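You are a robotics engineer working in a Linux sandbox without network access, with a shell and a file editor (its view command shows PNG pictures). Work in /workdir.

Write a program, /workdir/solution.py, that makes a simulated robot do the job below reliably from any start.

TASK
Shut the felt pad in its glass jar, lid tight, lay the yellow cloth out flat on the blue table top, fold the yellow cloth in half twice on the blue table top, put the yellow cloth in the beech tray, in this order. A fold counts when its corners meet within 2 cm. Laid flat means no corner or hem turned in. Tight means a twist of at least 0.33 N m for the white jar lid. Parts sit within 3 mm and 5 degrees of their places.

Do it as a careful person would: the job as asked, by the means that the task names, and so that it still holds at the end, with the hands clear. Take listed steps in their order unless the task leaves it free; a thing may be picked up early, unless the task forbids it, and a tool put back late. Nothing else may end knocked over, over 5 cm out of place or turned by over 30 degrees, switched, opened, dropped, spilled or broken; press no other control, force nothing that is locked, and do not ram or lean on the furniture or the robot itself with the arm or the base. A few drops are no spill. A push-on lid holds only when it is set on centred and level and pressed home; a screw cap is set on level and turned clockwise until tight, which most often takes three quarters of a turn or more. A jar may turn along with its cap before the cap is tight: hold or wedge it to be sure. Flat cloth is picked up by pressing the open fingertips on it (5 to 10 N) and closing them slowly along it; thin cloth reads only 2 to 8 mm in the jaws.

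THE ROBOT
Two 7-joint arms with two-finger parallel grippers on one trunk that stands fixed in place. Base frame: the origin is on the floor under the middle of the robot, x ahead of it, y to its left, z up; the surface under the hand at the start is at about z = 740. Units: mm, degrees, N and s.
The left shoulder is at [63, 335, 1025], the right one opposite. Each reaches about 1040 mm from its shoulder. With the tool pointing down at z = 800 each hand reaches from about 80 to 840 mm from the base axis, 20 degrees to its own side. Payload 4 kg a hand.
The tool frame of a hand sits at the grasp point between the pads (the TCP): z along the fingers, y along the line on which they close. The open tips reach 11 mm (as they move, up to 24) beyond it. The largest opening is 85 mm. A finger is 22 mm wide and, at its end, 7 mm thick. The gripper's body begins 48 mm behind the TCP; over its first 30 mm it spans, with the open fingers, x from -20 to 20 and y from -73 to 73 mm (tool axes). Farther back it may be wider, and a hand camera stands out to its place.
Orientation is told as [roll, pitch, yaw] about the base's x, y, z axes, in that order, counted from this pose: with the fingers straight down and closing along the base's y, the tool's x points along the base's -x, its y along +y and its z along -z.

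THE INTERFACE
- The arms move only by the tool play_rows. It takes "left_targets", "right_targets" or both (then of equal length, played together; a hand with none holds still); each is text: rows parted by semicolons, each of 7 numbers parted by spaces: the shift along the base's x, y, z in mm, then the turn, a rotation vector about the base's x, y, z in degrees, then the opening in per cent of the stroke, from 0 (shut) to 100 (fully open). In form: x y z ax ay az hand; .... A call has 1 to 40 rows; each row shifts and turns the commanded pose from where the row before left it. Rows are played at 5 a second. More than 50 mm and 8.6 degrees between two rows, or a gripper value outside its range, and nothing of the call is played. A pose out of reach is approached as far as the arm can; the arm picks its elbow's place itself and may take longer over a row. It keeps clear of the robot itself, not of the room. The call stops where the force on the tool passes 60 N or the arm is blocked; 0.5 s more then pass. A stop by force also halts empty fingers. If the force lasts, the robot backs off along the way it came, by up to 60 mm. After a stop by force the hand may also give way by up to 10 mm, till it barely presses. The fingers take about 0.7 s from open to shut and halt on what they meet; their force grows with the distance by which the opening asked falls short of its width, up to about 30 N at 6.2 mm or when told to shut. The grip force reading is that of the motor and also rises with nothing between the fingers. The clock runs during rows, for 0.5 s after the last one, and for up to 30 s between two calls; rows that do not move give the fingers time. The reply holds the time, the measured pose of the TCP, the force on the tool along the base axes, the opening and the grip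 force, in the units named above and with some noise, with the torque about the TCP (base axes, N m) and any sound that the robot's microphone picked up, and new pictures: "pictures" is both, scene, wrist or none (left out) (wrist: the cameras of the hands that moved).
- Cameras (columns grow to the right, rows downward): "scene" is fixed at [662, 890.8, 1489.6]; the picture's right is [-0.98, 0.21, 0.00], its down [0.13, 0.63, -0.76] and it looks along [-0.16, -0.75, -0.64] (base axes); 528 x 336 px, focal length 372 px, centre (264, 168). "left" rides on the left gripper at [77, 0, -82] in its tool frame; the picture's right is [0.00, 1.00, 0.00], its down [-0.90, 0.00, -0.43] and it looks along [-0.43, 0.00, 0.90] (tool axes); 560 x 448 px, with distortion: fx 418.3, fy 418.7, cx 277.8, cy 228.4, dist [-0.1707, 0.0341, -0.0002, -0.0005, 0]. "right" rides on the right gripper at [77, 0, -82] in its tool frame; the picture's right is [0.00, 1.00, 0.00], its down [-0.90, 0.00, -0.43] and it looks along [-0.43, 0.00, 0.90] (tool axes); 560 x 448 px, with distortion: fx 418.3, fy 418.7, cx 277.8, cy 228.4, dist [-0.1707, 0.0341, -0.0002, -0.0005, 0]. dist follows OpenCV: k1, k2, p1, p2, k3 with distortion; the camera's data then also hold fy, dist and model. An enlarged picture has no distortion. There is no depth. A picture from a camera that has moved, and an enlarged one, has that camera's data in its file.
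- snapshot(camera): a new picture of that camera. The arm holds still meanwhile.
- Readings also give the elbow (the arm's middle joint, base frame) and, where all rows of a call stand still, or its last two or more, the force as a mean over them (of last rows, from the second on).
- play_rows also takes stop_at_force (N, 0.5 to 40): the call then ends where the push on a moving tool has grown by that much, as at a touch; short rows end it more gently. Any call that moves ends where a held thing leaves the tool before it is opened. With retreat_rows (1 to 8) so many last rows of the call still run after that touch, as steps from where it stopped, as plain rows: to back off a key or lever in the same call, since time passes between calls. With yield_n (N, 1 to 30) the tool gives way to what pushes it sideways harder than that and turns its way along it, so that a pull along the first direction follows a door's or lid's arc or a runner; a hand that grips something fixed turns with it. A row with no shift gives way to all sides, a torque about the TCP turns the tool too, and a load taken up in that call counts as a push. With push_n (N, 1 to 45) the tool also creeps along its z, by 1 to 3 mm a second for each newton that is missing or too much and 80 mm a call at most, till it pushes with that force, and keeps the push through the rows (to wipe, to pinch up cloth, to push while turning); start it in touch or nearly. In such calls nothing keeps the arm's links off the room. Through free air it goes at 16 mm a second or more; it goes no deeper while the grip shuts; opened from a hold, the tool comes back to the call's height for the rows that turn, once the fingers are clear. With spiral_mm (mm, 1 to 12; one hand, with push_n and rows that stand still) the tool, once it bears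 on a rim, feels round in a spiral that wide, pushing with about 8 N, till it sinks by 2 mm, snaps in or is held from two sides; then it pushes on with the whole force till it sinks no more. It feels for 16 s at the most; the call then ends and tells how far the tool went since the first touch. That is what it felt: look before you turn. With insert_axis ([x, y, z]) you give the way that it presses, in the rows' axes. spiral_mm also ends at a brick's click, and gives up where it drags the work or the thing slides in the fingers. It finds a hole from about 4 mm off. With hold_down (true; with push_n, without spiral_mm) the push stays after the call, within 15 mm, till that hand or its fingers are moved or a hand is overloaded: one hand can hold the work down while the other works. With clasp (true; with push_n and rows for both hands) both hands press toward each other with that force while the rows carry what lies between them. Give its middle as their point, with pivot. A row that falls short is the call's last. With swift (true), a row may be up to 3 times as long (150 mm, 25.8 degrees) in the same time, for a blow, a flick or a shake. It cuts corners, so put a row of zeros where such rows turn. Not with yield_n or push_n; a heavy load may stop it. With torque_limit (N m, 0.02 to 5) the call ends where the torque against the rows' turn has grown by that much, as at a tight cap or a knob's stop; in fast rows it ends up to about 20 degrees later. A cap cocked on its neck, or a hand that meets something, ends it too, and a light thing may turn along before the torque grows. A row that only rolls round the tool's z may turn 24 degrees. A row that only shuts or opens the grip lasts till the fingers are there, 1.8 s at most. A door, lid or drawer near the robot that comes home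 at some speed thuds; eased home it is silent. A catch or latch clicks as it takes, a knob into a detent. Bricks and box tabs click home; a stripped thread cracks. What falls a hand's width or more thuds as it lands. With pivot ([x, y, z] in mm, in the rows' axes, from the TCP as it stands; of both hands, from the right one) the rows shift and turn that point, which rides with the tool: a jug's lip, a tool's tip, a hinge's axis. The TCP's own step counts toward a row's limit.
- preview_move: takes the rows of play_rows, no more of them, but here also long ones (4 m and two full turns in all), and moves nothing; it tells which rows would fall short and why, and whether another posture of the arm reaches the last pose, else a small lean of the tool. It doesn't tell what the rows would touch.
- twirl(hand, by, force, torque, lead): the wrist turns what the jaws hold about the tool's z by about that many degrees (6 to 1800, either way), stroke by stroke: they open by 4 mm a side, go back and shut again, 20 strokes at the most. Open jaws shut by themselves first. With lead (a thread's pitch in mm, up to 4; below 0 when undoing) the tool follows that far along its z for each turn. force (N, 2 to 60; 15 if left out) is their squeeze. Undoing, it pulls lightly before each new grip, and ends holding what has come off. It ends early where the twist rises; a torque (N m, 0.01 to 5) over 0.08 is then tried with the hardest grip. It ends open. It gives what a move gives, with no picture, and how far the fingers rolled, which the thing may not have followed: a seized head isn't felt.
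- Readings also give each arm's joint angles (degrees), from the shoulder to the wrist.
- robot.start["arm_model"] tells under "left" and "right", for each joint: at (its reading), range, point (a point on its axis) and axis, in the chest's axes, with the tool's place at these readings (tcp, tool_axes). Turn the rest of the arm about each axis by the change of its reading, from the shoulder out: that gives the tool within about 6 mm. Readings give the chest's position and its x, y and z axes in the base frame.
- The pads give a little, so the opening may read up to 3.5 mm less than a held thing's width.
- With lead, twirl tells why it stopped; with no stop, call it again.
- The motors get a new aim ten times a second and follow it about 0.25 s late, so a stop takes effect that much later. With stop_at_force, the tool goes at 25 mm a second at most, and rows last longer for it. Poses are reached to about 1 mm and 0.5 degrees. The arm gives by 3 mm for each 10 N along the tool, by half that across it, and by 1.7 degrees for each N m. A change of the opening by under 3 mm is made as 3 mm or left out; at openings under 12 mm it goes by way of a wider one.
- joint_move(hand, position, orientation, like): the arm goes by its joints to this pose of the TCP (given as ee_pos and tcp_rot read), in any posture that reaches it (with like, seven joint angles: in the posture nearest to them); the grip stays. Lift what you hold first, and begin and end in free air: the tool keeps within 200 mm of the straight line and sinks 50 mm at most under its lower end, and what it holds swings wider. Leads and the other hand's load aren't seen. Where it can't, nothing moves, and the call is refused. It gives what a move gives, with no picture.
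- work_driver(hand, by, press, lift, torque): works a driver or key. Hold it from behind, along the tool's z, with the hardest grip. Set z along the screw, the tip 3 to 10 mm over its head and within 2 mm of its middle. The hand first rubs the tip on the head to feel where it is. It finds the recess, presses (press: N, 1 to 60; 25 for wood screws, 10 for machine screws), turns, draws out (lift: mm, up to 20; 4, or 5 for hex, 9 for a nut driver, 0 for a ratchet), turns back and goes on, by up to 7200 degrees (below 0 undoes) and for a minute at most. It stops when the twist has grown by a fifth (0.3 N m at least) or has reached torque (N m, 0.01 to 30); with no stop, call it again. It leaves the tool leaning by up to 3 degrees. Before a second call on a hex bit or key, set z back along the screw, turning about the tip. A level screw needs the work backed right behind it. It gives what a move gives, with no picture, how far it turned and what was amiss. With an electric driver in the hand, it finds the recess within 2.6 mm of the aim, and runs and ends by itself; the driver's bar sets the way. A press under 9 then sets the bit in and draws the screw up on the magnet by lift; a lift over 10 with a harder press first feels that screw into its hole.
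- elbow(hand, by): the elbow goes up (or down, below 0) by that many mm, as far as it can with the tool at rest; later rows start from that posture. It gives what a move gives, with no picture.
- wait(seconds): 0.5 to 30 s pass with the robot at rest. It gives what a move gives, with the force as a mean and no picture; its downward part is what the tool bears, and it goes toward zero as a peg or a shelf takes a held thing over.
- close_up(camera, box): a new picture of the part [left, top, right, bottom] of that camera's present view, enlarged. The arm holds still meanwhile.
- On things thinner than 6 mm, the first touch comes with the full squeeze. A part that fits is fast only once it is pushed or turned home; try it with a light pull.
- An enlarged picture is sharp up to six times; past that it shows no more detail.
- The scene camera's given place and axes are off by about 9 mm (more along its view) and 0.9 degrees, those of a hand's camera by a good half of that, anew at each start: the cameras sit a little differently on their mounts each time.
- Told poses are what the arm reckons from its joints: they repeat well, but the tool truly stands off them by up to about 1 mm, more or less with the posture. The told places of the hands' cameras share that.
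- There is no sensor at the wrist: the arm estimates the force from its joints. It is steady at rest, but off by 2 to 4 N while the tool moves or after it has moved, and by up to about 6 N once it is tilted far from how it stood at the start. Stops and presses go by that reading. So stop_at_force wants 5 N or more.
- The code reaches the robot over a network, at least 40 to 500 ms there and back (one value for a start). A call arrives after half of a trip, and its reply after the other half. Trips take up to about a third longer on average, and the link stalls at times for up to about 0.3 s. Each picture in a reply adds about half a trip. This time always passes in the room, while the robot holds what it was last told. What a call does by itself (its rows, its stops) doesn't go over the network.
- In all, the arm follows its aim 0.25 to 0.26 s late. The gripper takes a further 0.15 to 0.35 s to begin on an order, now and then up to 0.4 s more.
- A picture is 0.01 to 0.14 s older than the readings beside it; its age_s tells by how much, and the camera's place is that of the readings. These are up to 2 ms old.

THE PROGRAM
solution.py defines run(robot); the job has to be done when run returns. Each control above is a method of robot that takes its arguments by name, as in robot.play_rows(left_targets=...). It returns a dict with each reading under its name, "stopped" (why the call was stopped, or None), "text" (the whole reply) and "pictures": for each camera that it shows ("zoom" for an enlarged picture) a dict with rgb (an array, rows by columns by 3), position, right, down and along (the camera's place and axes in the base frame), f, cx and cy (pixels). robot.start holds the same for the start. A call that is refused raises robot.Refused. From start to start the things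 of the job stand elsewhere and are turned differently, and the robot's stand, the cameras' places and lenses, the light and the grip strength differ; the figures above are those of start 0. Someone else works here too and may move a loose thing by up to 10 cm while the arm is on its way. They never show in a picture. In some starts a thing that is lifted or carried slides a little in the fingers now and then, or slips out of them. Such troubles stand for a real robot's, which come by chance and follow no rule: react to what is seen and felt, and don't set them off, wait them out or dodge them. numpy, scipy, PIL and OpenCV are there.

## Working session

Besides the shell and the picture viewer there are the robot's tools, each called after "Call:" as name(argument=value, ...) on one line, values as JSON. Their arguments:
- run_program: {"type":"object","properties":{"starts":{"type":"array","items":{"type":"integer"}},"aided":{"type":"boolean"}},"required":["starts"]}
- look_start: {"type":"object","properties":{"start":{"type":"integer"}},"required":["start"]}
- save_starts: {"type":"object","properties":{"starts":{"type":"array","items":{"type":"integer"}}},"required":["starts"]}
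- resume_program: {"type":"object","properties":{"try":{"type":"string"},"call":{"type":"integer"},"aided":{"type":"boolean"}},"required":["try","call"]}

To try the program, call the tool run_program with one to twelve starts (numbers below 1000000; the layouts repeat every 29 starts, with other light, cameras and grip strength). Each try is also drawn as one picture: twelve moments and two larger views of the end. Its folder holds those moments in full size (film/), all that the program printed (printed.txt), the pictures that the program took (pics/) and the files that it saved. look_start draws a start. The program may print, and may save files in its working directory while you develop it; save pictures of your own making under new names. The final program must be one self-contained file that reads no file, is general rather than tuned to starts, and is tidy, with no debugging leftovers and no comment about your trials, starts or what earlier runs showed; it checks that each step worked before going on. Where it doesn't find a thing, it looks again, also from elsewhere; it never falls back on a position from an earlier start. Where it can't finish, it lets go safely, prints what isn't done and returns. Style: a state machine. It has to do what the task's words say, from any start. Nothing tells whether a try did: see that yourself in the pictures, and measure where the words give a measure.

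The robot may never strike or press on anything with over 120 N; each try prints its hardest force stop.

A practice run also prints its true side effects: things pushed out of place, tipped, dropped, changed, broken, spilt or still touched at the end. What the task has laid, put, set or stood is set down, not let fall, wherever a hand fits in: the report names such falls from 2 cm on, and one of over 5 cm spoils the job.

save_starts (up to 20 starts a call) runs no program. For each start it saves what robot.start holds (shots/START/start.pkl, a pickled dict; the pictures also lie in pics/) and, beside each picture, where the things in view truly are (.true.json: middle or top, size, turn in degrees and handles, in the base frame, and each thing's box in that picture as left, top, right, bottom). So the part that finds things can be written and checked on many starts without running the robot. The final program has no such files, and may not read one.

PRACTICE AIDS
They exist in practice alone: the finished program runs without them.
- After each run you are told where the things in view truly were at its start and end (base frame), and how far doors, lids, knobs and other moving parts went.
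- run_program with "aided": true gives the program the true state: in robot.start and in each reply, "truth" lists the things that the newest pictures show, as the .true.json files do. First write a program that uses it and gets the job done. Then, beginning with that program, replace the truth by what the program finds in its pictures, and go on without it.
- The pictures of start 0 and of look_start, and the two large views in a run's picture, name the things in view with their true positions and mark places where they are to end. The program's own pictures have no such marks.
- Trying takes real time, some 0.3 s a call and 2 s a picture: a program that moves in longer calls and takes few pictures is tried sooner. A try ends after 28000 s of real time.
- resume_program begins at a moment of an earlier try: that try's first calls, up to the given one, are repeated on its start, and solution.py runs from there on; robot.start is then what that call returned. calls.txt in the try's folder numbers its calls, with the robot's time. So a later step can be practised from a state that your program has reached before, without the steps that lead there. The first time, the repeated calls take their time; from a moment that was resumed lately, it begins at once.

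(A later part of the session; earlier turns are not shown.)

```bash
cd /workdir && cat src/d_plan.py
```

```text
# ---------------------------------------------------------------- planning a lay

PINCH = 50.0  # the opening with which the fingers are set on the cloth
GATHER = 18.0  # how far the hand follows the outer finger in, so that the inner one stands still
HEM = 66.0  # the cloth between its edge and the inner finger
SCOOP = 35.0  # how much of the folded cloth the fingers scoop up
TRAIL = 145.0  # how far behind the hand the point lies that drawn cloth turns about
ROLL, CREST, TUG = 12.0, 100.0, 100.0
TAUT = 378.0  # the most that the hands go apart to pull an edge taut
LEANS = [(a, b) for a in range(-72, 73, 12) for b in range(-60, 61, 12) if np.hypot(a, b) < 74]


@dataclass
class Pinch(Pose):
    """Open fingertips on the cloth: the way that they gather it, how far the hand follows, the place where they
    end up holding it, that point of the tool, and the corner's `loose` and `roll`."""
    closing: np.ndarray = None
    gather: float = 0.0
    point: np.ndarray = None
    tip: np.ndarray = None
    loose: bool = False
    roll: float = 0.0

    def gathered(self, pose, gap, opening=PINCH):
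        """Where the hand that stands at `pose` is to be when its fingers have closed from `opening` to `gap`."""
        tips = pose.p + pose.axes @ [self.tip[0], 0.0, tip_length(opening)] + at(self.closing * self.gather, 0.0)
        return Pose(tips, pose.heading, pose.lean + self.closing * self.roll).carrying([self.tip[0], 0.0, tip_length(gap)])


def pinch_offers(corner, outline, sense, fussy):
    """Ways to pinch the cloth at a corner, with the camera to one side (sense 1 or -1) of the closing line.
    The hand leans only across that line, so that both fingertips touch."""
    slides = sorted(itertools.product(range(0, 61, 6), range(0, 31, 6)), key=norm)
    gather = GATHER * (corner.outer > -PINCH / 2)
    offers = []
    for angle in corner.angle + np.array([0.0, 9.0, -9.0] if corner.exact else [0.0, 15.0, -15.0, 30.0, -30.0, 45.0, -45.0, 67.0, -67.0, 90.0]):
        c, s = ray(angle)
        closing = c * corner.inward + s * corner.along
        first = corner.point + corner.along * (corner.inset + abs(s) * PINCH / 2) + corner.inward * (corner.outer + abs(c) * PINCH / 2)
        spots = (first + a * corner.along + b * corner.inward for a, b in slides)
        spot = next((p for p in spots if corner.exact or min(outline.depth(p + k * closing * PINCH / 2) for k in (-1, 1)) > 2.0), None)
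        if spot is None:
            continue
        heading = bearing(closing) + 90.0 * sense
        for tilt in np.arange(-48.0, 49.0, 8.0):
            if corner.loose and tilt * ray(heading) @ corner.along < LEAN:
                continue
            edge = -11.0 * np.sign(tilt)
            cost = 0.5 * abs(tilt) + (6.0 if corner.exact else fussy) * abs(angle - corner.angle) + 0.5 * norm(spot - first)
            pinch = Pinch(at(spot, TOP + 1.0), heading, ray(heading) * tilt + closing * corner.roll / 2, cost, closing, gather,
                          spot + closing * gather, np.array([edge, 0.0, tip_length(0.0)]), corner.loose, corner.roll)
            offers.append(pinch.carrying([edge, 0.0, tip_length(PINCH)]))
    return offers


def pinches(table, corners, outline, fussy):
    """All the sets of pinches, by hand, with which one or two corners can be taken."""
    offers = [{sense: pinch_offers(corner, outline, sense, fussy) for sense in (1, -1)} for corner in corners]
    found = (table.choose({side: offer[sense] for side, offer, sense in zip(sides, offers, senses)}, PINCH)
             for sides in itertools.permutations(SIDES, len(corners))
             for senses in itertools.product((1, -1), repeat=len(corners)))
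    return [holds for holds in found if holds]


def cost_of(poses):
    return sum(pose.cost for pose in poses.values())


def unwinds(first, second):
    """Whether a wrist would have to go the long way round between two sets of poses."""
    return any(abs(spin(side, second[side]) - spin(side, pose)) > 150.0 for side, pose in first.items())


@dataclass
class Lane:
    """Where cloth is laid: the hands start above `start` and go along `way`; its trailing edge ends at `edge`."""
    start: np.ndarray
    edge: np.ndarray
    way: np.ndarray
    over_edge: bool
    cost: float


@dataclass
class Lay:
    """What is to be done with the cloth: it is `length` long, `head` of it in the fingers or ahead of them, and `width`
    wide, and is to lie on the `floor` within `area`; the hands may first pull it taut, `span` apart at the most."""
    area: Patch
    length: float
    width: float
    head: float = HEM
    span: float = 0.0
    fussy: float = 1.0
    flip: float = 10.0
    glide: float = 34.0
    smooth: float = 0.0
    ahead: float = 0.0
    short: float = 20.0
    pitch: float = 0.0
    graze: float = 0.0
    drags: tuple = (90.0, 50.0, 20.0)
    inland: float = 23.0
    homeward: float = 0.0
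    iron: bool = False

    @property
    def tail(self):
        return self.length - self.head

    def lanes(self, table):
        area = self.area
        for angle in np.arange(0.0, 360.0, 22.5):
            way = turned(area.u, angle)
            over_edge = bool(way @ table.v > 0.99)
            for drag in (0.0,) if over_edge else self.drags:
                length = self.length + drag
                slack = area.half - (np.abs(ray(angle)) * length + np.abs(ray(angle + 90.0)) * self.width) / 2
                if slack.min() < 0.0:
                    continue
                for u, v in itertools.product(*(np.linspace(-s, s, 1 + 2 * int(np.ceil(s / 70))) for s in slack)):
                    edge = area.point(u, v) - way * (length / 2 - drag)
                    back = table.local(edge)[1] + table.half[1] + 22.0 if over_edge else drag or 115.0
                    cost = 0.0 if over_edge else self.inland + 0.3 * (self.drags[0] - drag) + self.homeward * max(0.0, -way @ table.v)
                    cost += 8.0 * (np.abs([u, v]) >= slack).sum()
                    cost += self.homeward * abs((edge + way * self.length)[1]) / 700.0 * (not over_edge)
                    yield Lane(edge - way * back, edge, way, over_edge, cost + 0.01 * np.hypot(u, v))


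@dataclass
class Carry:
    """Cloth in one or both hands. The line between them is to be turned by `turn`, and made `spread` times as long."""
    table: Table
    holds: dict
    turn: float
    spread: float = 1.0

    @property
    def middle(self):
        return np.mean([hold.point for hold in self.holds.values()], axis=0)

    @property
    def span(self):
        return 2.0 * norm(next(iter(self.holds.values())).point - self.middle)

    def points(self, middle, short=0.0):
        """The places of the hands round a middle, with `short` degrees of the turn still to come."""
        return {side: middle + turned(hold.point - self.middle, self.turn - short) * self.spread
                for side, hold in self.holds.items()}

    def poses(self, points, z, short=0.0, opening=0.0, pitch=(0.0, 0.0)):
        """Poses that hold the cloth at these points, the fingers pointing as nearly `pitch` off straight down as may be.
        With an opening, they are to let go there: the fingertips' lowest corner is at z, and either finger has that much room."""
        offers, touching = {}, opening > 0.0
        for side, hold in self.holds.items():
            heading = hold.heading + self.turn - short
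            first = hold.lean @ ray(hold.heading)
            wanted = norm(pitch) * np.sign(pitch @ left_of(ray(heading)))
            lag = (STAGES * (WIDE - 14.0) + 14.0 - PINCH) / 2 * hold.loose * (at(unit(pitch), 0.0) if norm(pitch) else -UP)
            offers[side] = []
            for a, b in LEANS:
                if hold.loose and a * np.sign(first) < LEAN - 5.0:
                    continue
                cost = 0.5 * abs(a) + 0.2 * abs(a - first) + (1.5 if touching else 0.7) * abs(b - wanted)
                pose = Pose(at(points[side], z) + lag, heading, turned(np.array([a, b], float), heading), cost)
                rise = 11.0 * abs(pose.axes[2, 0]) + hold.tip[0] * pose.axes[2, 0] + 8.0 * abs(pose.axes[2, 1])
                offers[side].append(pose.carrying(hold.tip - pose.axes[2] * rise * touching))
        return self.table.choose(offers, 2.0 * opening)

    def route(self, marks):
        """Poses for each of the marks, or None if one is out of reach or a wrist would have to unwind on the way."""
        found = []
        for mark in marks:
            poses = self.poses(*mark)
            if not poses or found and unwinds(found[-1], poses):
                return None
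            found.append(poses)
        return found

    def lift(self, hub, lay):
        """Up from the top and round, till the cloth hangs free over the hub."""
        height = lay.tail + 70.0
        parts = np.linspace(0.0, 1.0, 2 + int(abs(self.turn) / 30.0 + 1.0))
        return self.route((self.points(self.middle + (hub - self.middle) * part, short),
                           TOP + 80.0 + (height - 80.0) * min(1.0, 1.6 * part), short)
                          for part, short in zip(parts, self.turn * (1.0 - parts)))

    def iron(self, hub, lane, lay):
        """From hanging free over the hub, a detour that draws the cloth's end over the front edge, to open tucks."""
        table, height = self.table, TOP + lay.tail + 70.0
        short = wrap(bearing(lane.way) - bearing(table.v))
        for aside, reach in itertools.product((0.0, -60.0, 60.0, 120.0, 180.0), (250.0, 200.0)):
            front = table.point(table.local(lay.area.centre)[0] + aside, -table.half[1] - 22.0)
            over = front + table.v * reach
            marks = [(hub, height, 0.0), ((hub + front) / 2, height, 0.5), (front, height, 1.0), (front, TOP + 200.0, 1.0),
                     (over, TOP + 90.0, 1.0), (over, TOP + 220.0, 1.0), ((over + hub) / 2, height, 1.0), (hub, height, 0.5), (hub, height, 0.0)]
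            route = self.route((self.points(xy, short * part), z, short * part) for xy, z, part in marks)
            if route:
                return route
        return []

    def run(self, lane, lay):
        """From hanging free, down along the lane to the floor. The cloth's end brushes the floor first, or its edge."""
        if lane.over_edge:
            hang = min(200.0, lay.tail - 50.0)
            marks = [(lane.start, hang), (lane.start + lane.way * 0.85 * hang, lay.glide + 6.0)]
        else:
            graze = max(60.0, norm(lane.edge - lane.start) - 30.0) if lay.graze else 60.0
            marks = [(lane.start, lay.tail + 12.0 + lay.graze), (lane.start + lane.way * graze, lay.tail - 18.0 + lay.graze)]
        marks = [(self.points(xy), TOP + z) for xy, z in [(lane.start, lay.tail + 70.0), *marks]]
        pitch = lane.way * lay.pitch
        marks.append((self.points(lane.edge + lane.way * (lay.tail - lay.short)), TOP + lay.glide, 0.0, 0.0, pitch))
        end = self.points(lane.edge + lane.way * lay.tail)
        if lay.pitch:
            marks.append((end, TOP + 5.0, 0.0, 1.0, pitch))
        return self.route(marks + [(end, TOP + 5.0, 0.0, PINCH)] * (lay.pitch >= 0.0))


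def strain(side, xy):
    """Roughly how many degrees the hand has to lean to get there."""
    return max(0.0, norm(xy - SHOULDER[side][:2]) - 660.0) / 5.0


@dataclass(eq=False)
class Plan:
    lay: Lay
    carry: Carry
    lane: Lane
    hub: np.ndarray
    flipped: bool
    cost: float
    lift: list = None
    run: list = None

    def __lt__(self, other):
        return self.cost < other.cost

    @property
    def wide(self):
        """The carry with the hands as far apart as they may come."""
        return replace(self.carry, spread=max(1.0, self.lay.span / max(self.carry.span, 1.0)))


def drafts(table, zone, outline, corners, lay):
    """Pairings of pinches and lanes, with a first guess of their cost.
    A held hem comes out flat only if it lands the same side up as it lay, and not flipped."""
    spots, lanes = zone.grid(30.0, -110.0).reshape(-1, 2), list(lay.lanes(table))
    for holds in pinches(table, corners, outline, lay.fussy):
        points = [hold.point for hold in holds.values()]
        body = corners[0].inward if len(points) == 1 else left_of(unit(points[1] - points[0]))
        body = body * np.copysign(1.0, body @ (outline.middle - points[0]))
        hub = min(spots, key=lambda xy: max(norm(xy - SHOULDER[side][:2]) for side in holds) + 0.3 * norm(xy - zone.centre))
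        for lane, flipped in itertools.product(lanes, (False, True)):
            turn = wrap(bearing(-lane.way) - bearing(body) + 180.0 * flipped)
            cost = cost_of(holds) + lane.cost + abs(turn) / 9.0 + lay.flip * flipped
            plan = Plan(lay, Carry(table, holds, turn), lane, hub, flipped, cost)
            strains = [strain(side, xy) for middle in (lane.start, lane.edge + lane.way * lay.tail)
                       for side, xy in plan.wide.points(middle).items()]
            if max(strains) < 75.0 and (len(points) == 1 or abs(turn) < 140.0):
                yield replace(plan, cost=plan.cost + 0.5 * sum(strains))


def repriced(plans, surcharge, patience):
    """The plans, which come cheapest first, in the order that they have with a surcharge; None rules a plan out.
    The cheapest so far is given out at the latest when `patience` of them are waiting."""
    waiting = []
    for plan in plans:
        while waiting and (waiting[0].cost <= plan.cost or len(waiting) > patience):
            yield heapq.heappop(waiting)
        more = surcharge(plan)
        if more is not None:
            plan.cost += more
            heapq.heappush(waiting, plan)
    yield from sorted(waiting)


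def plans_to_lay(table, zone, outline, corners, lay, after=lambda plan: 0.0):
    """Ways to take the cloth by the corners and lay it, the cheapest first. `after` tells what a plan costs later on."""
    lifts = {}

    def work_out(plan):
        wide, key = plan.wide, (id(plan.carry.holds), round(plan.carry.turn))
        if key not in lifts:
            lift = wide.poses(wide.points(plan.hub), TOP + lay.tail + 70.0) and plan.carry.lift(plan.hub, lay)
            lifts[key] = lift, 50.0 * bool(lift and lay.iron and not plan.lane.over_edge and not wide.iron(plan.hub, plan.lane, lay))
        plan.lift, unironed = lifts[key]
        plan.run = plan.lift and wide.run(plan.lane, lay)
        return 0.5 * cost_of(plan.run[-1]) + unironed if plan.run and not unwinds(plan.lift[-1], plan.run[0]) else None

    plans = repriced(sorted(drafts(table, zone, outline, corners, lay)), after, 1000)
    return repriced(itertools.islice(plans, 400), work_out, 14)


def whole_lay(zone, corners, span):
    """The lay for cloth that is held by both ends of one edge, which is to leave it flat."""
    width = min(CLOTH, key=lambda side: abs(side - norm(corners[0].point - corners[1].point)))
    return Lay(zone, CLOTH.sum() - width, max(width, span), corners[0].outer + HEM - 7.0, span, flip=100.0, glide=45.0,
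               short=16.0, smooth=12.0, ahead=6.0, pitch=36.0, inland=80.0, homeward=70.0, iron=True)


def edge_costs(table, zone):
    """The bearings that the edges of a flat cloth face, and what it costs to lay the cloth out by each edge."""
    corners, found = Patch(zone.point(0.0, -15.0), zone.u, CLOTH / 2).corners, []
    for k in range(4):
        ends = side_corners(corners, k)
        plans = plans_to_lay(table, zone, Outline.through(corners), ends, whole_lay(zone, ends, TAUT),
                             lambda plan: None if plan.flipped else 0.0)
        found.append((bearing(-ends[0].inward), next((plan.cost for plan in plans), 450.0)))
    return np.transpose(found)


def middle_line(corners, k, crease=None):
    """The two ends of the line that halves the k-th side of a rectangle and the opposite one, to be pinched astride.
    If the cloth has a crease toward some way, its layers are loose at the other end."""
    ends = [(corners[i] + corners[(i + 1) % 4]) / 2 for i in (k, (k + 2) % 4)]
    along = unit(ends[1] - ends[0])
    loose = [crease is not None and way @ crease > 0.0 for way in (along, -along)]
    return [Corner(end, way, left_of(along), inset=17.0 if free else 11.0, outer=-PINCH / 2, exact=True, loose=free)
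            for end, way, free in zip(ends, (along, -along), loose)]


def plans_to_fold(table, zone, tray, outline, k, crease):
    """Ways to halve the k-th side of the cloth, the cheapest first, with a look ahead to the next step: the pinch for
    the second fold, or if there is a crease already, the way into the tray."""
    corners, costs = outline.corners(), {}
    lengths = sides_of(corners)
    length, width = lengths[[k, k - 2]].mean() / 2, lengths[[k - 1, k - 3]].mean()

    def next_step(plan):
        lane = plan.lane
        key = tuple(np.round(np.concatenate([lane.edge / 30.0, lane.way * 10.0])))
        if key not in costs and crease is None:
            strip = Patch(lane.edge + lane.way * length / 2, left_of(lane.way), np.array([width, length]) / 2).corners
            costs[key] = min(map(cost_of, pinches(table, middle_line(strip, 0, lane.way), Outline(strip), 3.0)), default=500.0)
        elif key not in costs:
            hitch = lane.edge + lane.way * (length - SCOOP + TUG)
            found = tows(table, tray, hitch, lane.way, length) if zone.margin(hitch + lane.way * (SCOOP + 25.0)) > 0.0 else ()
            costs[key] = min((tow.cost for tow in found), default=500.0) + 150.0 * lane.over_edge
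        return costs[key]

    lay = Lay(zone, length, width, head=PINCH / 2, flip=0.0, pitch=-48.0)
    if crease is not None:
        lay = replace(lay, graze=8.0, drags=(180.0, 140.0, 100.0))
    return plans_to_lay(table, zone, outline, middle_line(corners, k, crease), lay, next_step)


@dataclass
class Tow:
    """The places of a hand that draws the folded cloth along, its heights, and by how much the cloth has turned at each."""
    places: np.ndarray
    heights: np.ndarray
    turns: np.ndarray
    cost: float = 0.0


def tugs(hitch, crease, _):
    """A short pull straight on."""
    yield Tow(hitch + np.outer([0.5 * TUG, TUG - 10.0, TUG], crease), TOP + np.array([24.0, 24.0, 7.0]), np.zeros(3))


def tow_to(goal, way, hitch, crease, lead, ahead):
    """The places of a hand that draws the cloth, never pushing it, to arrive along `way`, and the cloth's heading at each.
    It goes `lead` steps straight on, and then aims at the line of arrival, so many mm `ahead`."""
    places, headings = [hitch], [bearing(crease)]
    while (goal - places[-1]) @ way > 1.0 and len(places) < 24:
        aim = goal - way * max(0.0, (goal - places[-1]) @ way - ahead)
        off = np.clip(wrap(bearing(aim - places[-1]) - headings[-1]), -85.0, 85.0) * (len(places) > lead)
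        step = ray(headings[-1] + off) * min(40.0, norm(goal - places[-1]))
        places.append(places[-1] + step)
        headings.append(headings[-1] + wrap(bearing(step + ray(headings[-1]) * TRAIL) - headings[-1]))
    return np.array(places[1:]), np.array(headings[1:])


def tows(top, tray, hitch, crease, length):
    """The ways into the tray, for cloth that is held at `hitch` and trails `length` back from its crease."""
    for way in (tray.u, tray.v, -tray.u, -tray.v):
        rim, goal = tray.centre - way * TRAY_HALF.mean(), tray.centre + way * (length / 2 - SCOOP + 5.0)
        if (rim - hitch) @ way < 20.0 or way @ top.u < 0.6:
            continue
        for lead, ahead in itertools.product(range(5), (50.0, 100.0, 200.0)):
            places, headings = tow_to(goal, way, hitch, crease, lead, ahead)
            over = int(np.argmax((places - rim) @ way > 0.0))
            skew, aside = abs(wrap(headings[over] - bearing(way))), abs((places[over] - rim) @ left_of(way))
            turns = headings - bearing(crease)
            if norm(places[-1] - goal) < 1.0 and skew < 35.0 and aside < 25.0 and top.margin(places) > 40.0:
                rising = np.interp([tray.margin(xy) for xy in places], [-120.0, -45.0], [24.0, CREST])
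                heights = TOP + np.minimum(rising, np.interp(np.linalg.norm(places - goal, axis=1), [0.0, 150.0], [40.0, CREST]))
                heights[-1] = TRAY_FLOOR + 7.0
                yield Tow(places, heights, turns, 0.4 * np.abs(np.diff(turns, prepend=0.0)).sum() + skew + aside + 0.5 * len(places))


def routes_to_tow(table, outline, crease, tows_from):
    """Pinches at the middle of the last crease, with routes along the tows and the way that the cloth then points; the
    cheapest first. The cloth never hangs free, for then its inner layer would slide out."""
    corners, found = outline.corners(), []
    k = min(range(4), key=lambda k: side_corners(corners, k)[0].inward @ crease)
    ends, length = side_corners(corners, k), sides_of(corners)[[k - 1, k - 3]].mean()
    middle = replace(ends[0], point=(ends[0].point + ends[1].point) / 2, inset=0.0, outer=SCOOP - PINCH, exact=True, roll=ROLL)
    for holds in pinches(table, [middle], outline, 1.0):
        (side, hold), = holds.items()
        for tow in sorted(tows_from(hold.point, -hold.closing, length), key=lambda tow: tow.cost)[:4]:
            carry = Carry(table, holds, tow.turns[-1])
            marks = [({side: xy}, z, carry.turn - turn) for xy, z, turn in zip(tow.places, tow.heights, tow.turns)]
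            route = carry.route([({side: hold.point}, max(TOP + 20.0, tow.heights[0] - 30.0), carry.turn), *marks[:-1], (*marks[-1], 34.0)])
            if route:
                found.append((hold.cost + tow.cost + np.mean([cost_of(poses) for poses in route]), holds, route, turned(-hold.closing, carry.turn)))
    return [item[1:] for item in sorted(found, key=lambda item: item[0])]
```

```bash
cd /workdir && cat src/g_cloth.py
```

```text
# ---------------------------------------------------------------- the cloth

STAGES, WIDE, LEAN, PRESS = 2, 78.0, 38.0, 15.0
PEEKAT = lambda cloth, tag: None


def is_flat(outline):
    """Whether the outline is that of the whole cloth, with no corner or hem turned in."""
    corners = outline.corners()
    rim = [xy for k in range(4) for xy in np.linspace(corners[k - 1], corners[k], 9)]
    return bool(outline.whole and outline.share > 0.99 and np.abs(sides_of(corners) - np.tile(CLOTH, 2) - 1.5).max() < 10.0
                and min(outline.depth(xy) for xy in rim) > -7.0)


@dataclass
class Fold:
    """Folded cloth: the way that its last crease faces, and on which sides of that (1 is left) its own corners lie."""
    crease: np.ndarray
    sides: tuple

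    def stacks(self, corners):
        """Which of these four corners of the outline are those where the cloth's own corners meet."""
        return [int((corners @ (side * left_of(self.crease) - self.crease)).argmax()) for side in self.sides]

    def miss(self, outline):
        """Roughly by how much the corners miss each other, told by their tips and by the area that the cloth covers."""
        corners, layers = outline.corners(), 4 / len(self.sides)
        return max(600.0 * abs(outline.share * layers - 1.015), *(outline.stagger(corners[k]) for k in self.stacks(corners)))


def dog_ears(outline):
    """The corners that are turned in, of a cloth that lies almost flat."""
    corners = outline.corners()
    ways = [unit(unit(corners[k - 1] - corners[k]) + unit(corners[k - 3] - corners[k])) for k in range(4)]
    return [Corner(xy, left_of(inward), inward, inset=0.0, exact=True) for xy, inward in zip(corners, ways)
            if outline.share > 0.9 and outline.depth(xy) < -5.5]


def edge_corner(outline, index, sense, chord):
    along = unit(outline.way(index, sense) + chord)
    return Corner(outline.points[index], along, sense * left_of(along))


def tip_corner(outline, index):
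    inward = turned(outline.way(index, 1), outline.angle(index) / 2)
    return Corner(outline.points[index], turned(inward, 45.0), turned(inward, -45.0), 45.0)


def spreading_choices(outline, table, trail):
    """Pairs of places to take a crumpled cloth by, with their worth and whether the cloth is slack between them.
    Best are the two ends of a whole edge, next a square corner and a point far along its edge, last any two tips.
    What trailed in the last lay hung free, so its corners are true ones, and single."""
    points, count = outline.points, len(outline.points)
    tips = [i for i in outline.tips() if table.margin(points[i]) > 0.0]
    square = {i: np.exp(-((outline.angle(i) - 90.0) / 22.0) ** 2) for i in tips}
    fresh = {i: np.clip(1.0 - ((points[i] - points) @ trail).max() / 220.0, 0.0, 1.0) if trail is not None else 0.0 for i in tips}
    for i in tips:
        fresh[i] = max(fresh[i], np.clip((cdist(points[[i]], points).max() - norm(CLOTH) + 16.0) / 10.0, 0.0, 1.0))
    for i, j in itertools.permutations(tips, 2):
        chord, arc = points[j] - points[i], outline.stretch(i, 1, 0.0, 2.0 * ((j - i) % count))
        bow = np.abs((arc - points[i]) @ left_of(unit(chord))).max()
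        if CLOTH[1] - 55.0 < norm(chord) < CLOTH[0] + 14.0 and bow < 45.0:
            worth = 2.4 + square[i] + square[j] + (0.7 + 0.6 * (outline.share > 0.75)) * (fresh[i] + fresh[j]) - np.abs(CLOTH - 5.0 - norm(chord)).min() / 60.0 - bow / 50.0
            yield worth, [edge_corner(outline, i, 1, unit(chord)), edge_corner(outline, j, -1, -unit(chord))], False
    for i, sense in itertools.product(tips, (1, -1)):
        end = (i + sense * int(outline.straight(i, sense) / 2)) % count
        length = norm(points[end] - points[i])
        flap = np.radians(np.clip(2.0 * outline.angle(end) - 180.0, 1.0, 90.0))
        length = min(length, CLOTH[1]) - 15.0 - max(0.0, min((CLOTH.mean() - length) * np.cos(flap), HEM / np.tan(flap)))
        if length > 150.0 and outline.share < 0.8:
            far = (i + sense * int(length / 2)) % count
            chord = unit(points[far] - points[i])
            yield (square[i] * (0.8 + 1.5 * length / CLOTH[0] + fresh[i]),
                   [edge_corner(outline, i, sense, chord), edge_corner(outline, far, -sense, -chord)], False)
    for i, j in itertools.combinations(tips, 2):
        apart = norm(points[i] - points[j])
        if 175.0 < apart < 400.0:
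            worth = 0.3 + 0.3 * (square[i] + square[j]) + 0.4 * (square[i] * fresh[i] + square[j] * fresh[j])
            yield worth, [tip_corner(outline, i), tip_corner(outline, j)], True


class ClothWork:
    """Pinches the cloth up, lets it hang, and lays it down again: flat, folded, or in the tray."""

    def __init__(self, cell):
        self.cell, self.arms = cell, cell.arms
        self.chance = np.random.default_rng(1)
        self.trail = None
        self.shares = []
        self.folded = self.expected = None
        self.deeper = 0.0

    def zone(self):
        """The free part of the top, between the jar at its left end and the tray."""
        cell, top = self.cell, self.cell.top
        left = max([-top.half[0] + 30.0] + [top.local(xy)[0] + 68.0 for disc, xy in cell.places.items() if disc is SHUT_JAR])
        right = top.local(cell.tray.corners)[:, 0].min() - 12.0
        left = min(left, right - 425.0)
        return Patch(top.point((left + right) / 2, 0.0), top.u, np.array([(right - left) / 2, top.half[1] - 22.0]))

    @cached_property
    def edge_costs(self):
        return edge_costs(self.cell.table(), self.zone())

    def look(self, level=TOP + 2.0):
        cell = self.cell
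        near = next(xy for xy in (self.expected, cell.outline and cell.outline.middle, self.zone().centre) if xy is not None)
        self.expected = None
        return cell.look_at_cloth(near, level, closely=bool(self.folded))

    def rehearse(self, route):
        """Whether the robot itself finds that the hands can go from rest along this route, and back."""
        cell, top = self.cell, self.cell.top
        cell.retire()
        return self.arms.can_play({side: top.way(side, self.arms.pose(side), first.raised(70.0), PINCH)
                                   + [Step(poses[side]) for poses in route] + top.way(side, route[-1][side], top.rest(side))[:2]
                                   for side, first in route[0].items()})

    def pick(self, plans):
        """The first of the plans that passes its rehearsal, or None. No way to take the cloth up is tried over twice."""
        tried = []
        for plan in itertools.islice(plans, 40):
            if tried.count(id(plan.lift)) < 2 and len(tried) < 8:
                tried.append(id(plan.lift))
                if self.rehearse([plan.carry.holds, *plan.lift, *plan.run]):
                    return plan
        return None

    def plan(self, outline, corners, lay):
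        """The best way to lay the cloth. Unless that is to leave it flat, its trailing edge has to be handy for the next."""
        def onward(plan):
            cost = np.interp(bearing(-plan.lane.way), *self.edge_costs, period=360.0)
            return cost * plan.flipped if lay.iron else 0.5 * max(0.0, cost - 220.0)

        return self.pick(plans_to_lay(self.cell.table(), self.zone(), outline, corners, lay, onward))

    def set_on(self, poses, gap):
        """Takes the hands to just above these poses on the cloth."""
        if not self.cell.travel({side: pose.raised(70.0) for side, pose in poses.items()}, gap):
            raise Trouble("the hands can't get to the cloth")
        self.arms.go({side: [Step(pose.raised(12.0), speed=150.0)] for side, pose in poses.items()}, tolerance=12.0)

    def press(self, holds, force=8.0):
        """Presses the open fingertips down on the cloth. Returns the reading that stands for this force."""
        arms = self.arms
        free = {side: arms.force(side)[2] for side in holds}
        push = force + float(np.clip(max(free.values()), 0.0, 5.0)) * (force > 9.0)
        for rows in (9, 4, 4):
            arms.play({side: [Step(rows=rows)] for side in holds}, push_n=push, insert_axis=DOWN)
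            if all(arms.force(side)[2] > min(push - 1.5, free[side] + force - 2.5) for side in holds):
                break
        return push

    def gather(self, holds, force=8.0):
        """Presses the open fingertips on the cloth and closes them along it, which raises a ridge between them."""
        arms = self.arms
        push = self.press(holds, force) + 1.0
        arms.play({side: [Step(hold.gathered(arms.pose(side), 14.0, arms.asked[side]), 14.0, rows=6, ramp=True), Step(rows=2)]
                   for side, hold in holds.items()}, push_n=push, insert_axis=DOWN)
        PEEKAT(self, 'half')
        return push

    def clamp(self, sides, push=0.0):
        """Shuts the fingers on the ridge: as the hand eases off the top, or with a push that keeps all layers in."""
        arms = self.arms
        if push:
            arms.play({side: [Step(gap=0.0), Step(rows=3)] for side in sides}, push_n=push, insert_axis=DOWN)
            self.squeeze(sides, push_n=push, insert_axis=DOWN)
        else:
            arms.play({side: [Step(gap=0.0), Step(arms.pose(side).raised(5.0), rows=3), Step(rows=2)] for side in sides})
        self.squeeze(sides)
        PEEKAT(self, 'shut')

    def squeeze(self, sides, **pushing):
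        """The fingers halt on bunched cloth, which then gives way; they are eased and shut again till they are firm."""
        arms = self.arms
        for _ in range(2 if pushing else 3):
            slack = [side for side in sides if arms.grip(side) < 17.0]
            if slack:
                arms.play({side: [Step(gap=max(4.0, arms.gap(side) + 1.0)), Step(gap=0.0),
                                  Step(rows=3) if pushing else Step(arms.pose(side).raised(1.5), rows=2)] for side in slack}, **pushing)

    def pinch(self, holds):
        """Takes hold of the cloth. Of two loose layers, the inner one is wedged out of a ridge that is squeezed at its top;
        so there the ridge is first gathered up into a tall loop, which is then clamped at its foot."""
        arms = self.arms
        loose = {side: hold for side, hold in holds.items() if hold.loose}
        firm = [side for side in holds if side not in loose]
        self.set_on(holds, PINCH)
        if loose:
            for stage in range(STAGES):
                for side in loose:
                    above = arms.pose(side).raised(15.0 * bool(stage))
                    wide = above.shifted(above.axes[:, 2] * (tip_length(arms.asked[side]) - tip_length(WIDE)))
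                    arms.play({side: [Step(above, speed=80.0), Step(wide, WIDE, rows=4, ramp=True), Step(rows=1)]})
                push = self.gather(loose if stage else holds, PRESS)
                if not stage:
                    self.clamp(firm)
                rise = (WIDE - (14.0 if stage else PINCH)) / 2
                arms.play({other: [Step(arms.pose(other).raised(rise), speed=50.0)] for other in firm})
            self.clamp(loose, push)
            self.squeeze(firm)
        elif any(hold.roll for hold in holds.values()):
            self.clamp(holds, self.gather(holds, PRESS))
        else:
            self.gather(holds)
            self.clamp(holds)
        self.deeper = 0.0 if self.holds_all(holds) else (self.deeper + 5.0) % 15.0
        if not self.holds_all(holds):
            self.release({side: -hold.closing for side, hold in holds.items()})
            raise Trouble("the fingers caught no cloth")

    def holds_all(self, holds):
        return all(self.arms.gap(side) > 1.2 for side in holds)

    def follow(self, route, speed):
        """Goes along a route with the cloth; a hand that loses it on the way goes on all the same."""
        ways = {side: [Step(poses[side], speed=speed) for poses in route] for side in route[0]}
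        for _ in range(3):
            stopped = self.arms.play(ways)
            if not stopped:
                return
            if "left the tool" not in stopped:
                break
            side = next(iter(ways))
            gaps = [norm(step.pose.p - self.arms.pose(side).p) for step in ways[side] if step.pose]
            ways = {side: way[int(np.argmin(gaps)):] for side, way in ways.items()}
        raise Trouble(stopped)

    def release(self, outward, opening=PINCH, strokes=()):
        """Opens the fingers on the top with the inner one still, so that the outer one strokes the hem out."""
        arms = self.arms
        arms.play({side: [Step(rows=4)] for side in outward}, push_n=4.0, insert_axis=DOWN)
        shrunk = tip_length(0.0) - tip_length(opening)
        arms.play({side: [Step(arms.pose(side).shifted(at(way * opening / 2, 0.0) + shrunk * arms.pose(side).axes[:, 2]),
                               opening, rows=6, ramp=True), Step(rows=2)] for side, way in outward.items()},
                  push_n=4.0, insert_axis=DOWN)
        PEEKAT(self, 'opened')
        for stroke in strokes:
            arms.play({side: [Step(arms.pose(side).shifted(at(shift, 0.0)), speed=30.0), Step(rows=1)] for side, shift in stroke.items()},
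                      push_n=6.0, insert_axis=DOWN)
        arms.play({side: [Step(arms.pose(side).raised(70.0), speed=150.0)] for side in outward})

    def slip_off(self, sides):
        """Opens leaning fingers a little, the lower one staying where it is, and draws them back off the fold."""
        ways = {}
        for side in sides:
            pose = self.arms.pose(side)
            opened = pose.shifted(pose.axes[:, 1] * np.sign(pose.axes[2, 1]) * 10.0)
            clear = opened.shifted(-40.0 * pose.axes[:, 2])
            ways[side] = [Step(opened, 24.0, rows=4, ramp=True), Step(rows=2), Step(clear, speed=50.0), Step(clear.raised(50.0))]
        self.arms.play(ways)
        PEEKAT(self, 'opened')

    def stretch(self, plan):
        """Moves the hands apart till the cloth is taut between them; returns the way down for that span."""
        carry, lay, arms = plan.carry, plan.lay, self.arms
        height = TOP + lay.tail + 70.0
        wide = replace(carry, spread=lay.span / carry.span)
        out = np.diff([carry.points(plan.hub)["left"], wide.points(plan.hub)["left"]], axis=0)[0]
        leans = wide.poses(wide.points(plan.hub), height)
        self.follow([{side: leans[side].shifted(at(out * k, 0.0)) for side, k in zip(SIDES, (-1, 1))}], 200.0)
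        arms.play({side: [Step(leans[side], speed=20.0)] for side in SIDES}, stop_at_force=5.0)
        tips = [arms.pose(side).p + arms.pose(side).axes @ carry.holds[side].tip for side in SIDES]
        carry.spread = (norm(tips[0] - tips[1]) - 4.0) / carry.span
        lanes = [plan.lane, *sorted((lane for lane in lay.lanes(carry.table) if lane.way @ plan.lane.way > 0.9),
                                    key=lambda lane: norm(lane.edge - plan.lane.edge))]
        shifts = np.outer([0.0, 1.0, -1.0], unit(out) * (lay.span - carry.span * carry.spread) / 2)
        runs = (carry.run(replace(lane, start=lane.start + shift, edge=lane.edge + shift), lay) for lane in lanes for shift in shifts)
        return next(filter(self.can_follow, itertools.islice(filter(None, runs), 5)), None) or self.narrowed(plan)

    def narrowed(self, plan):
        """The plan's own way down, with the hands drawn together to the span that the cloth allows."""
        inward = turned(plan.carry.holds["right"].point - plan.carry.middle, plan.carry.turn) * (plan.wide.spread - plan.carry.spread)
        run = [{"left": poses["left"].shifted(at(inward, 0.0)), "right": poses["right"].shifted(at(-inward, 0.0))} for poses in plan.run]
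        if not self.can_follow(run):
            raise Trouble("the cloth can't be laid at this span")
        return run

    def can_follow(self, route):
        return self.arms.can_play({side: [Step(poses[side]) for poses in route] for side in route[0]})

    def lay_down(self, plan):
        """Takes the cloth up and lays it out along the plan's lane."""
        carry, lane = plan.carry, plan.lane
        self.pinch(carry.holds)
        self.folded = None
        self.follow(plan.lift, 220.0)
        run = self.stretch(plan) if plan.lay.span > carry.span > 0.0 else plan.run
        if plan.lay.iron and not lane.over_edge:
            detour = carry.iron(plan.hub, lane, plan.lay)
            if detour and self.can_follow(detour):
                self.follow(detour, 160.0)
                PEEKAT(self, 'ironed')
        self.follow(run[:1], 180.0)
        self.arms.call("wait", seconds=0.8)
        PEEKAT(self, 'hung')
        if plan.lay.graze:
            self.follow(run[1:3], 100.0)
            PEEKAT(self, 'grazed')
        self.follow(run[3 if plan.lay.graze else 1:4], 160.0)
        PEEKAT(self, 'glide')
        self.follow(run[4:], 60.0)
        PEEKAT(self, 'landed')
        middle = np.mean([pose.p[:2] for pose in run[-1].values()], axis=0)
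        across = left_of(lane.way)
        strokes = [{side: lane.way * plan.lay.ahead + across * np.sign(across @ (pose.p[:2] - middle)) * plan.lay.smooth
                    for side, pose in run[-1].items()}] if plan.lay.smooth else []
        if plan.lay.pitch < 0.0:
            self.slip_off(carry.holds)
        else:
            self.release({side: -turned(hold.closing, carry.turn) if hold.gather else lane.way for side, hold in carry.holds.items()},
                         PINCH, strokes)
        self.trail, self.expected = lane.way, lane.edge + lane.way * plan.lay.length / 2

    def sweep(self, corners, outline):
        """Opens the fingers on the cloth at each of the corners, so that the outer one strokes a dog-ear out."""
        for corner in corners:
            for holds in sorted(pinches(self.cell.table(), [corner], outline, 1.0), key=cost_of):
                (side, hold), = holds.items()
                shut = hold.gathered(hold, 0.0)
                if self.rehearse([{side: shut}, {side: hold.shifted(at(-10.0 * hold.closing, 0.0))}]):
                    self.set_on({side: shut}, 0.0)
                    self.press(holds)
                    self.release({side: -hold.closing}, 70.0)
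                    break

    def lay_best(self, outline, choices, deeper=0.0):
        """Lays the cloth out by the best of these choices, taking it so much further in. Tells whether there was a way."""
        zone, plans = self.zone(), []
        for worth, corners, slack in sorted(choices, key=lambda choice: -choice[0])[:14]:
            if plans and (len(plans) > 2 or worth < max(plan[0] for plan in plans)):
                break
            apart = norm(corners[0].point - corners[1].point)
            whole = apart > CLOTH[1] - 28.0 and not slack
            outer = (14.0 if whole and outline.share > 0.7 else 7.0) + 1.4 * deeper
            corners = [replace(corner, inset=corner.inset + deeper, outer=outer) for corner in corners]
            for span in (370.0, 290.0) if slack else (TAUT, 0.0) if whole else (0.0,):
                lay = whole_lay(zone, corners, span) if whole else Lay(
                    zone, CLOTH[0], min(max(apart, span) + 70.0, 390.0), outer + HEM - 7.0, span, 0.3 if slack else 1.0)
                plan = self.plan(outline, corners, lay)
                if plan:
                    plans.append((worth - plan.cost / 130.0, plan))
                    break
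        if plans:
            plan = max(plans)[1]
            self.lay_down(plan)
            if plan.lay.iron and not plan.lane.over_edge and not plan.flipped:
                self.trail = -plan.lane.way
        return bool(plans)

    def spread_out(self, outline):
        """One round of opening the cloth up. After a round that gained nothing it is taken further in, where the fingers
        get only its top layer; after several, it is shaken up by one tip."""
        self.shares.append(outline.share)
        near_misses = sum(share > 0.85 for share in self.shares)
        idle = [len(self.shares) > n and max(self.shares[-n:]) < min(self.shares[-n - 1] + 0.04, 0.8) for n in (1, 4)]
        whim = 2.5 if near_misses > 3 and outline.share > 0.85 else 0.3
        choices = [(worth + self.chance.uniform(0.0, whim if worth > 2.6 else 0.3), corners, slack)
                   for worth, corners, slack in spreading_choices(outline, self.cell.table(), self.trail)]
        if near_misses > 8 or idle[1] or not self.lay_best(outline, choices, self.deeper or 12.0 * idle[0]):
            self.drag(outline, self.chance.permutation(outline.tips()), self.deeper)

    def unfold(self, outline):
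        """Opens the cloth again by the free corners of its top layer."""
        corners = outline.corners()
        stacks = self.folded.stacks(corners)
        edges = [(0.0, side_corners(corners, k), False) for k in stacks if (k + 1) % 4 in stacks]
        self.shares.clear()
        if not self.lay_best(outline, edges, 10.0):
            self.drag(outline, sorted(outline.tips(), key=lambda i: cdist(outline.points[[i]], corners[stacks]).min()), 14.0)

    def drag(self, outline, tips, deeper):
        """Lifts the cloth with one hand by the first of these tips that can be had, and lays it along the front."""
        table, zone = self.cell.table(), self.zone()
        front = Patch(zone.point(0.0, -50.0), zone.u, zone.half - [0.0, 50.0])
        self.shares.clear()
        for index in tips:
            corner = tip_corner(outline, index)
            corner = replace(corner, inset=corner.inset + deeper, outer=corner.outer + deeper)
            plan = table.margin(corner.point) > -25.0 and self.plan(outline, [corner], Lay(front, CLOTH[0], 200.0, fussy=0.2))
            if plan:
                return self.lay_down(plan)
        raise Trouble("no part of the cloth can be pinched")

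    def shove(self, outline):
        """Takes the tip of the heap that lies nearest to the small things over to the heap's far side."""
        cell = self.cell
        things = np.array(list(cell.places.values()))
        zone = self.zone()
        back = Patch(zone.point(zone.half[0] - 120.0, 60.0), zone.u, np.array([120.0, zone.half[1] - 60.0]))
        for index in sorted(outline.tips(), key=lambda i: cdist(outline.points[i:i + 1], things).min()):
            corners = [tip_corner(outline, index)]
            plan = self.pick(plans_to_lay(cell.table(), zone, outline, corners, Lay(back, 200.0, 150.0, fussy=0.2)))
            if plan:
                return self.lay_down(plan)
        raise Trouble("the cloth can't be got out of the way")

    def fold(self, outline):
        """Lifts the cloth by both ends of its middle line, so that the halves hang evenly, and lays it down so.
        The lower half takes the longer way round the fingers, so it is given a little more. Tells whether there was a way."""
        crease = self.folded.crease if self.folded else None
        plans = [plans_to_fold(self.cell.table(), self.zone(), self.cell.tray, outline, k, crease) for k in range(1 if self.folded else 2)]
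        plan = self.pick(heapq.merge(*plans))
        if plan is None:
            return False
        way, turn = plan.lane.way, plan.carry.turn
        more = at(turned(-way, -turn), 0.0) * (2.0 if self.folded else 3.0)
        plan.carry.holds = {side: hold.shifted(more) for side, hold in plan.carry.holds.items()}
        self.lay_down(plan)
        self.folded = Fold(way, (1, -1) if crease is None else (np.sign(-turned(crease, turn) @ left_of(way)),))
        return True

    def tow(self, outline, tows_from):
        """Takes the folded cloth by its last crease and draws it along. Tells whether there was a way."""
        for holds, route, way in routes_to_tow(self.cell.table(), outline, self.folded.crease, tows_from)[:6]:
            if self.rehearse([holds, *route]):
                self.pinch(holds)
                self.follow(route[:-1], 130.0)
                self.follow(route[-1:], 60.0)
                self.release(dict.fromkeys(holds, way), 34.0)
                self.folded.crease, self.expected = way, next(iter(route[-1].values())).p[:2] - 55.0 * way
                return True
        return False
```

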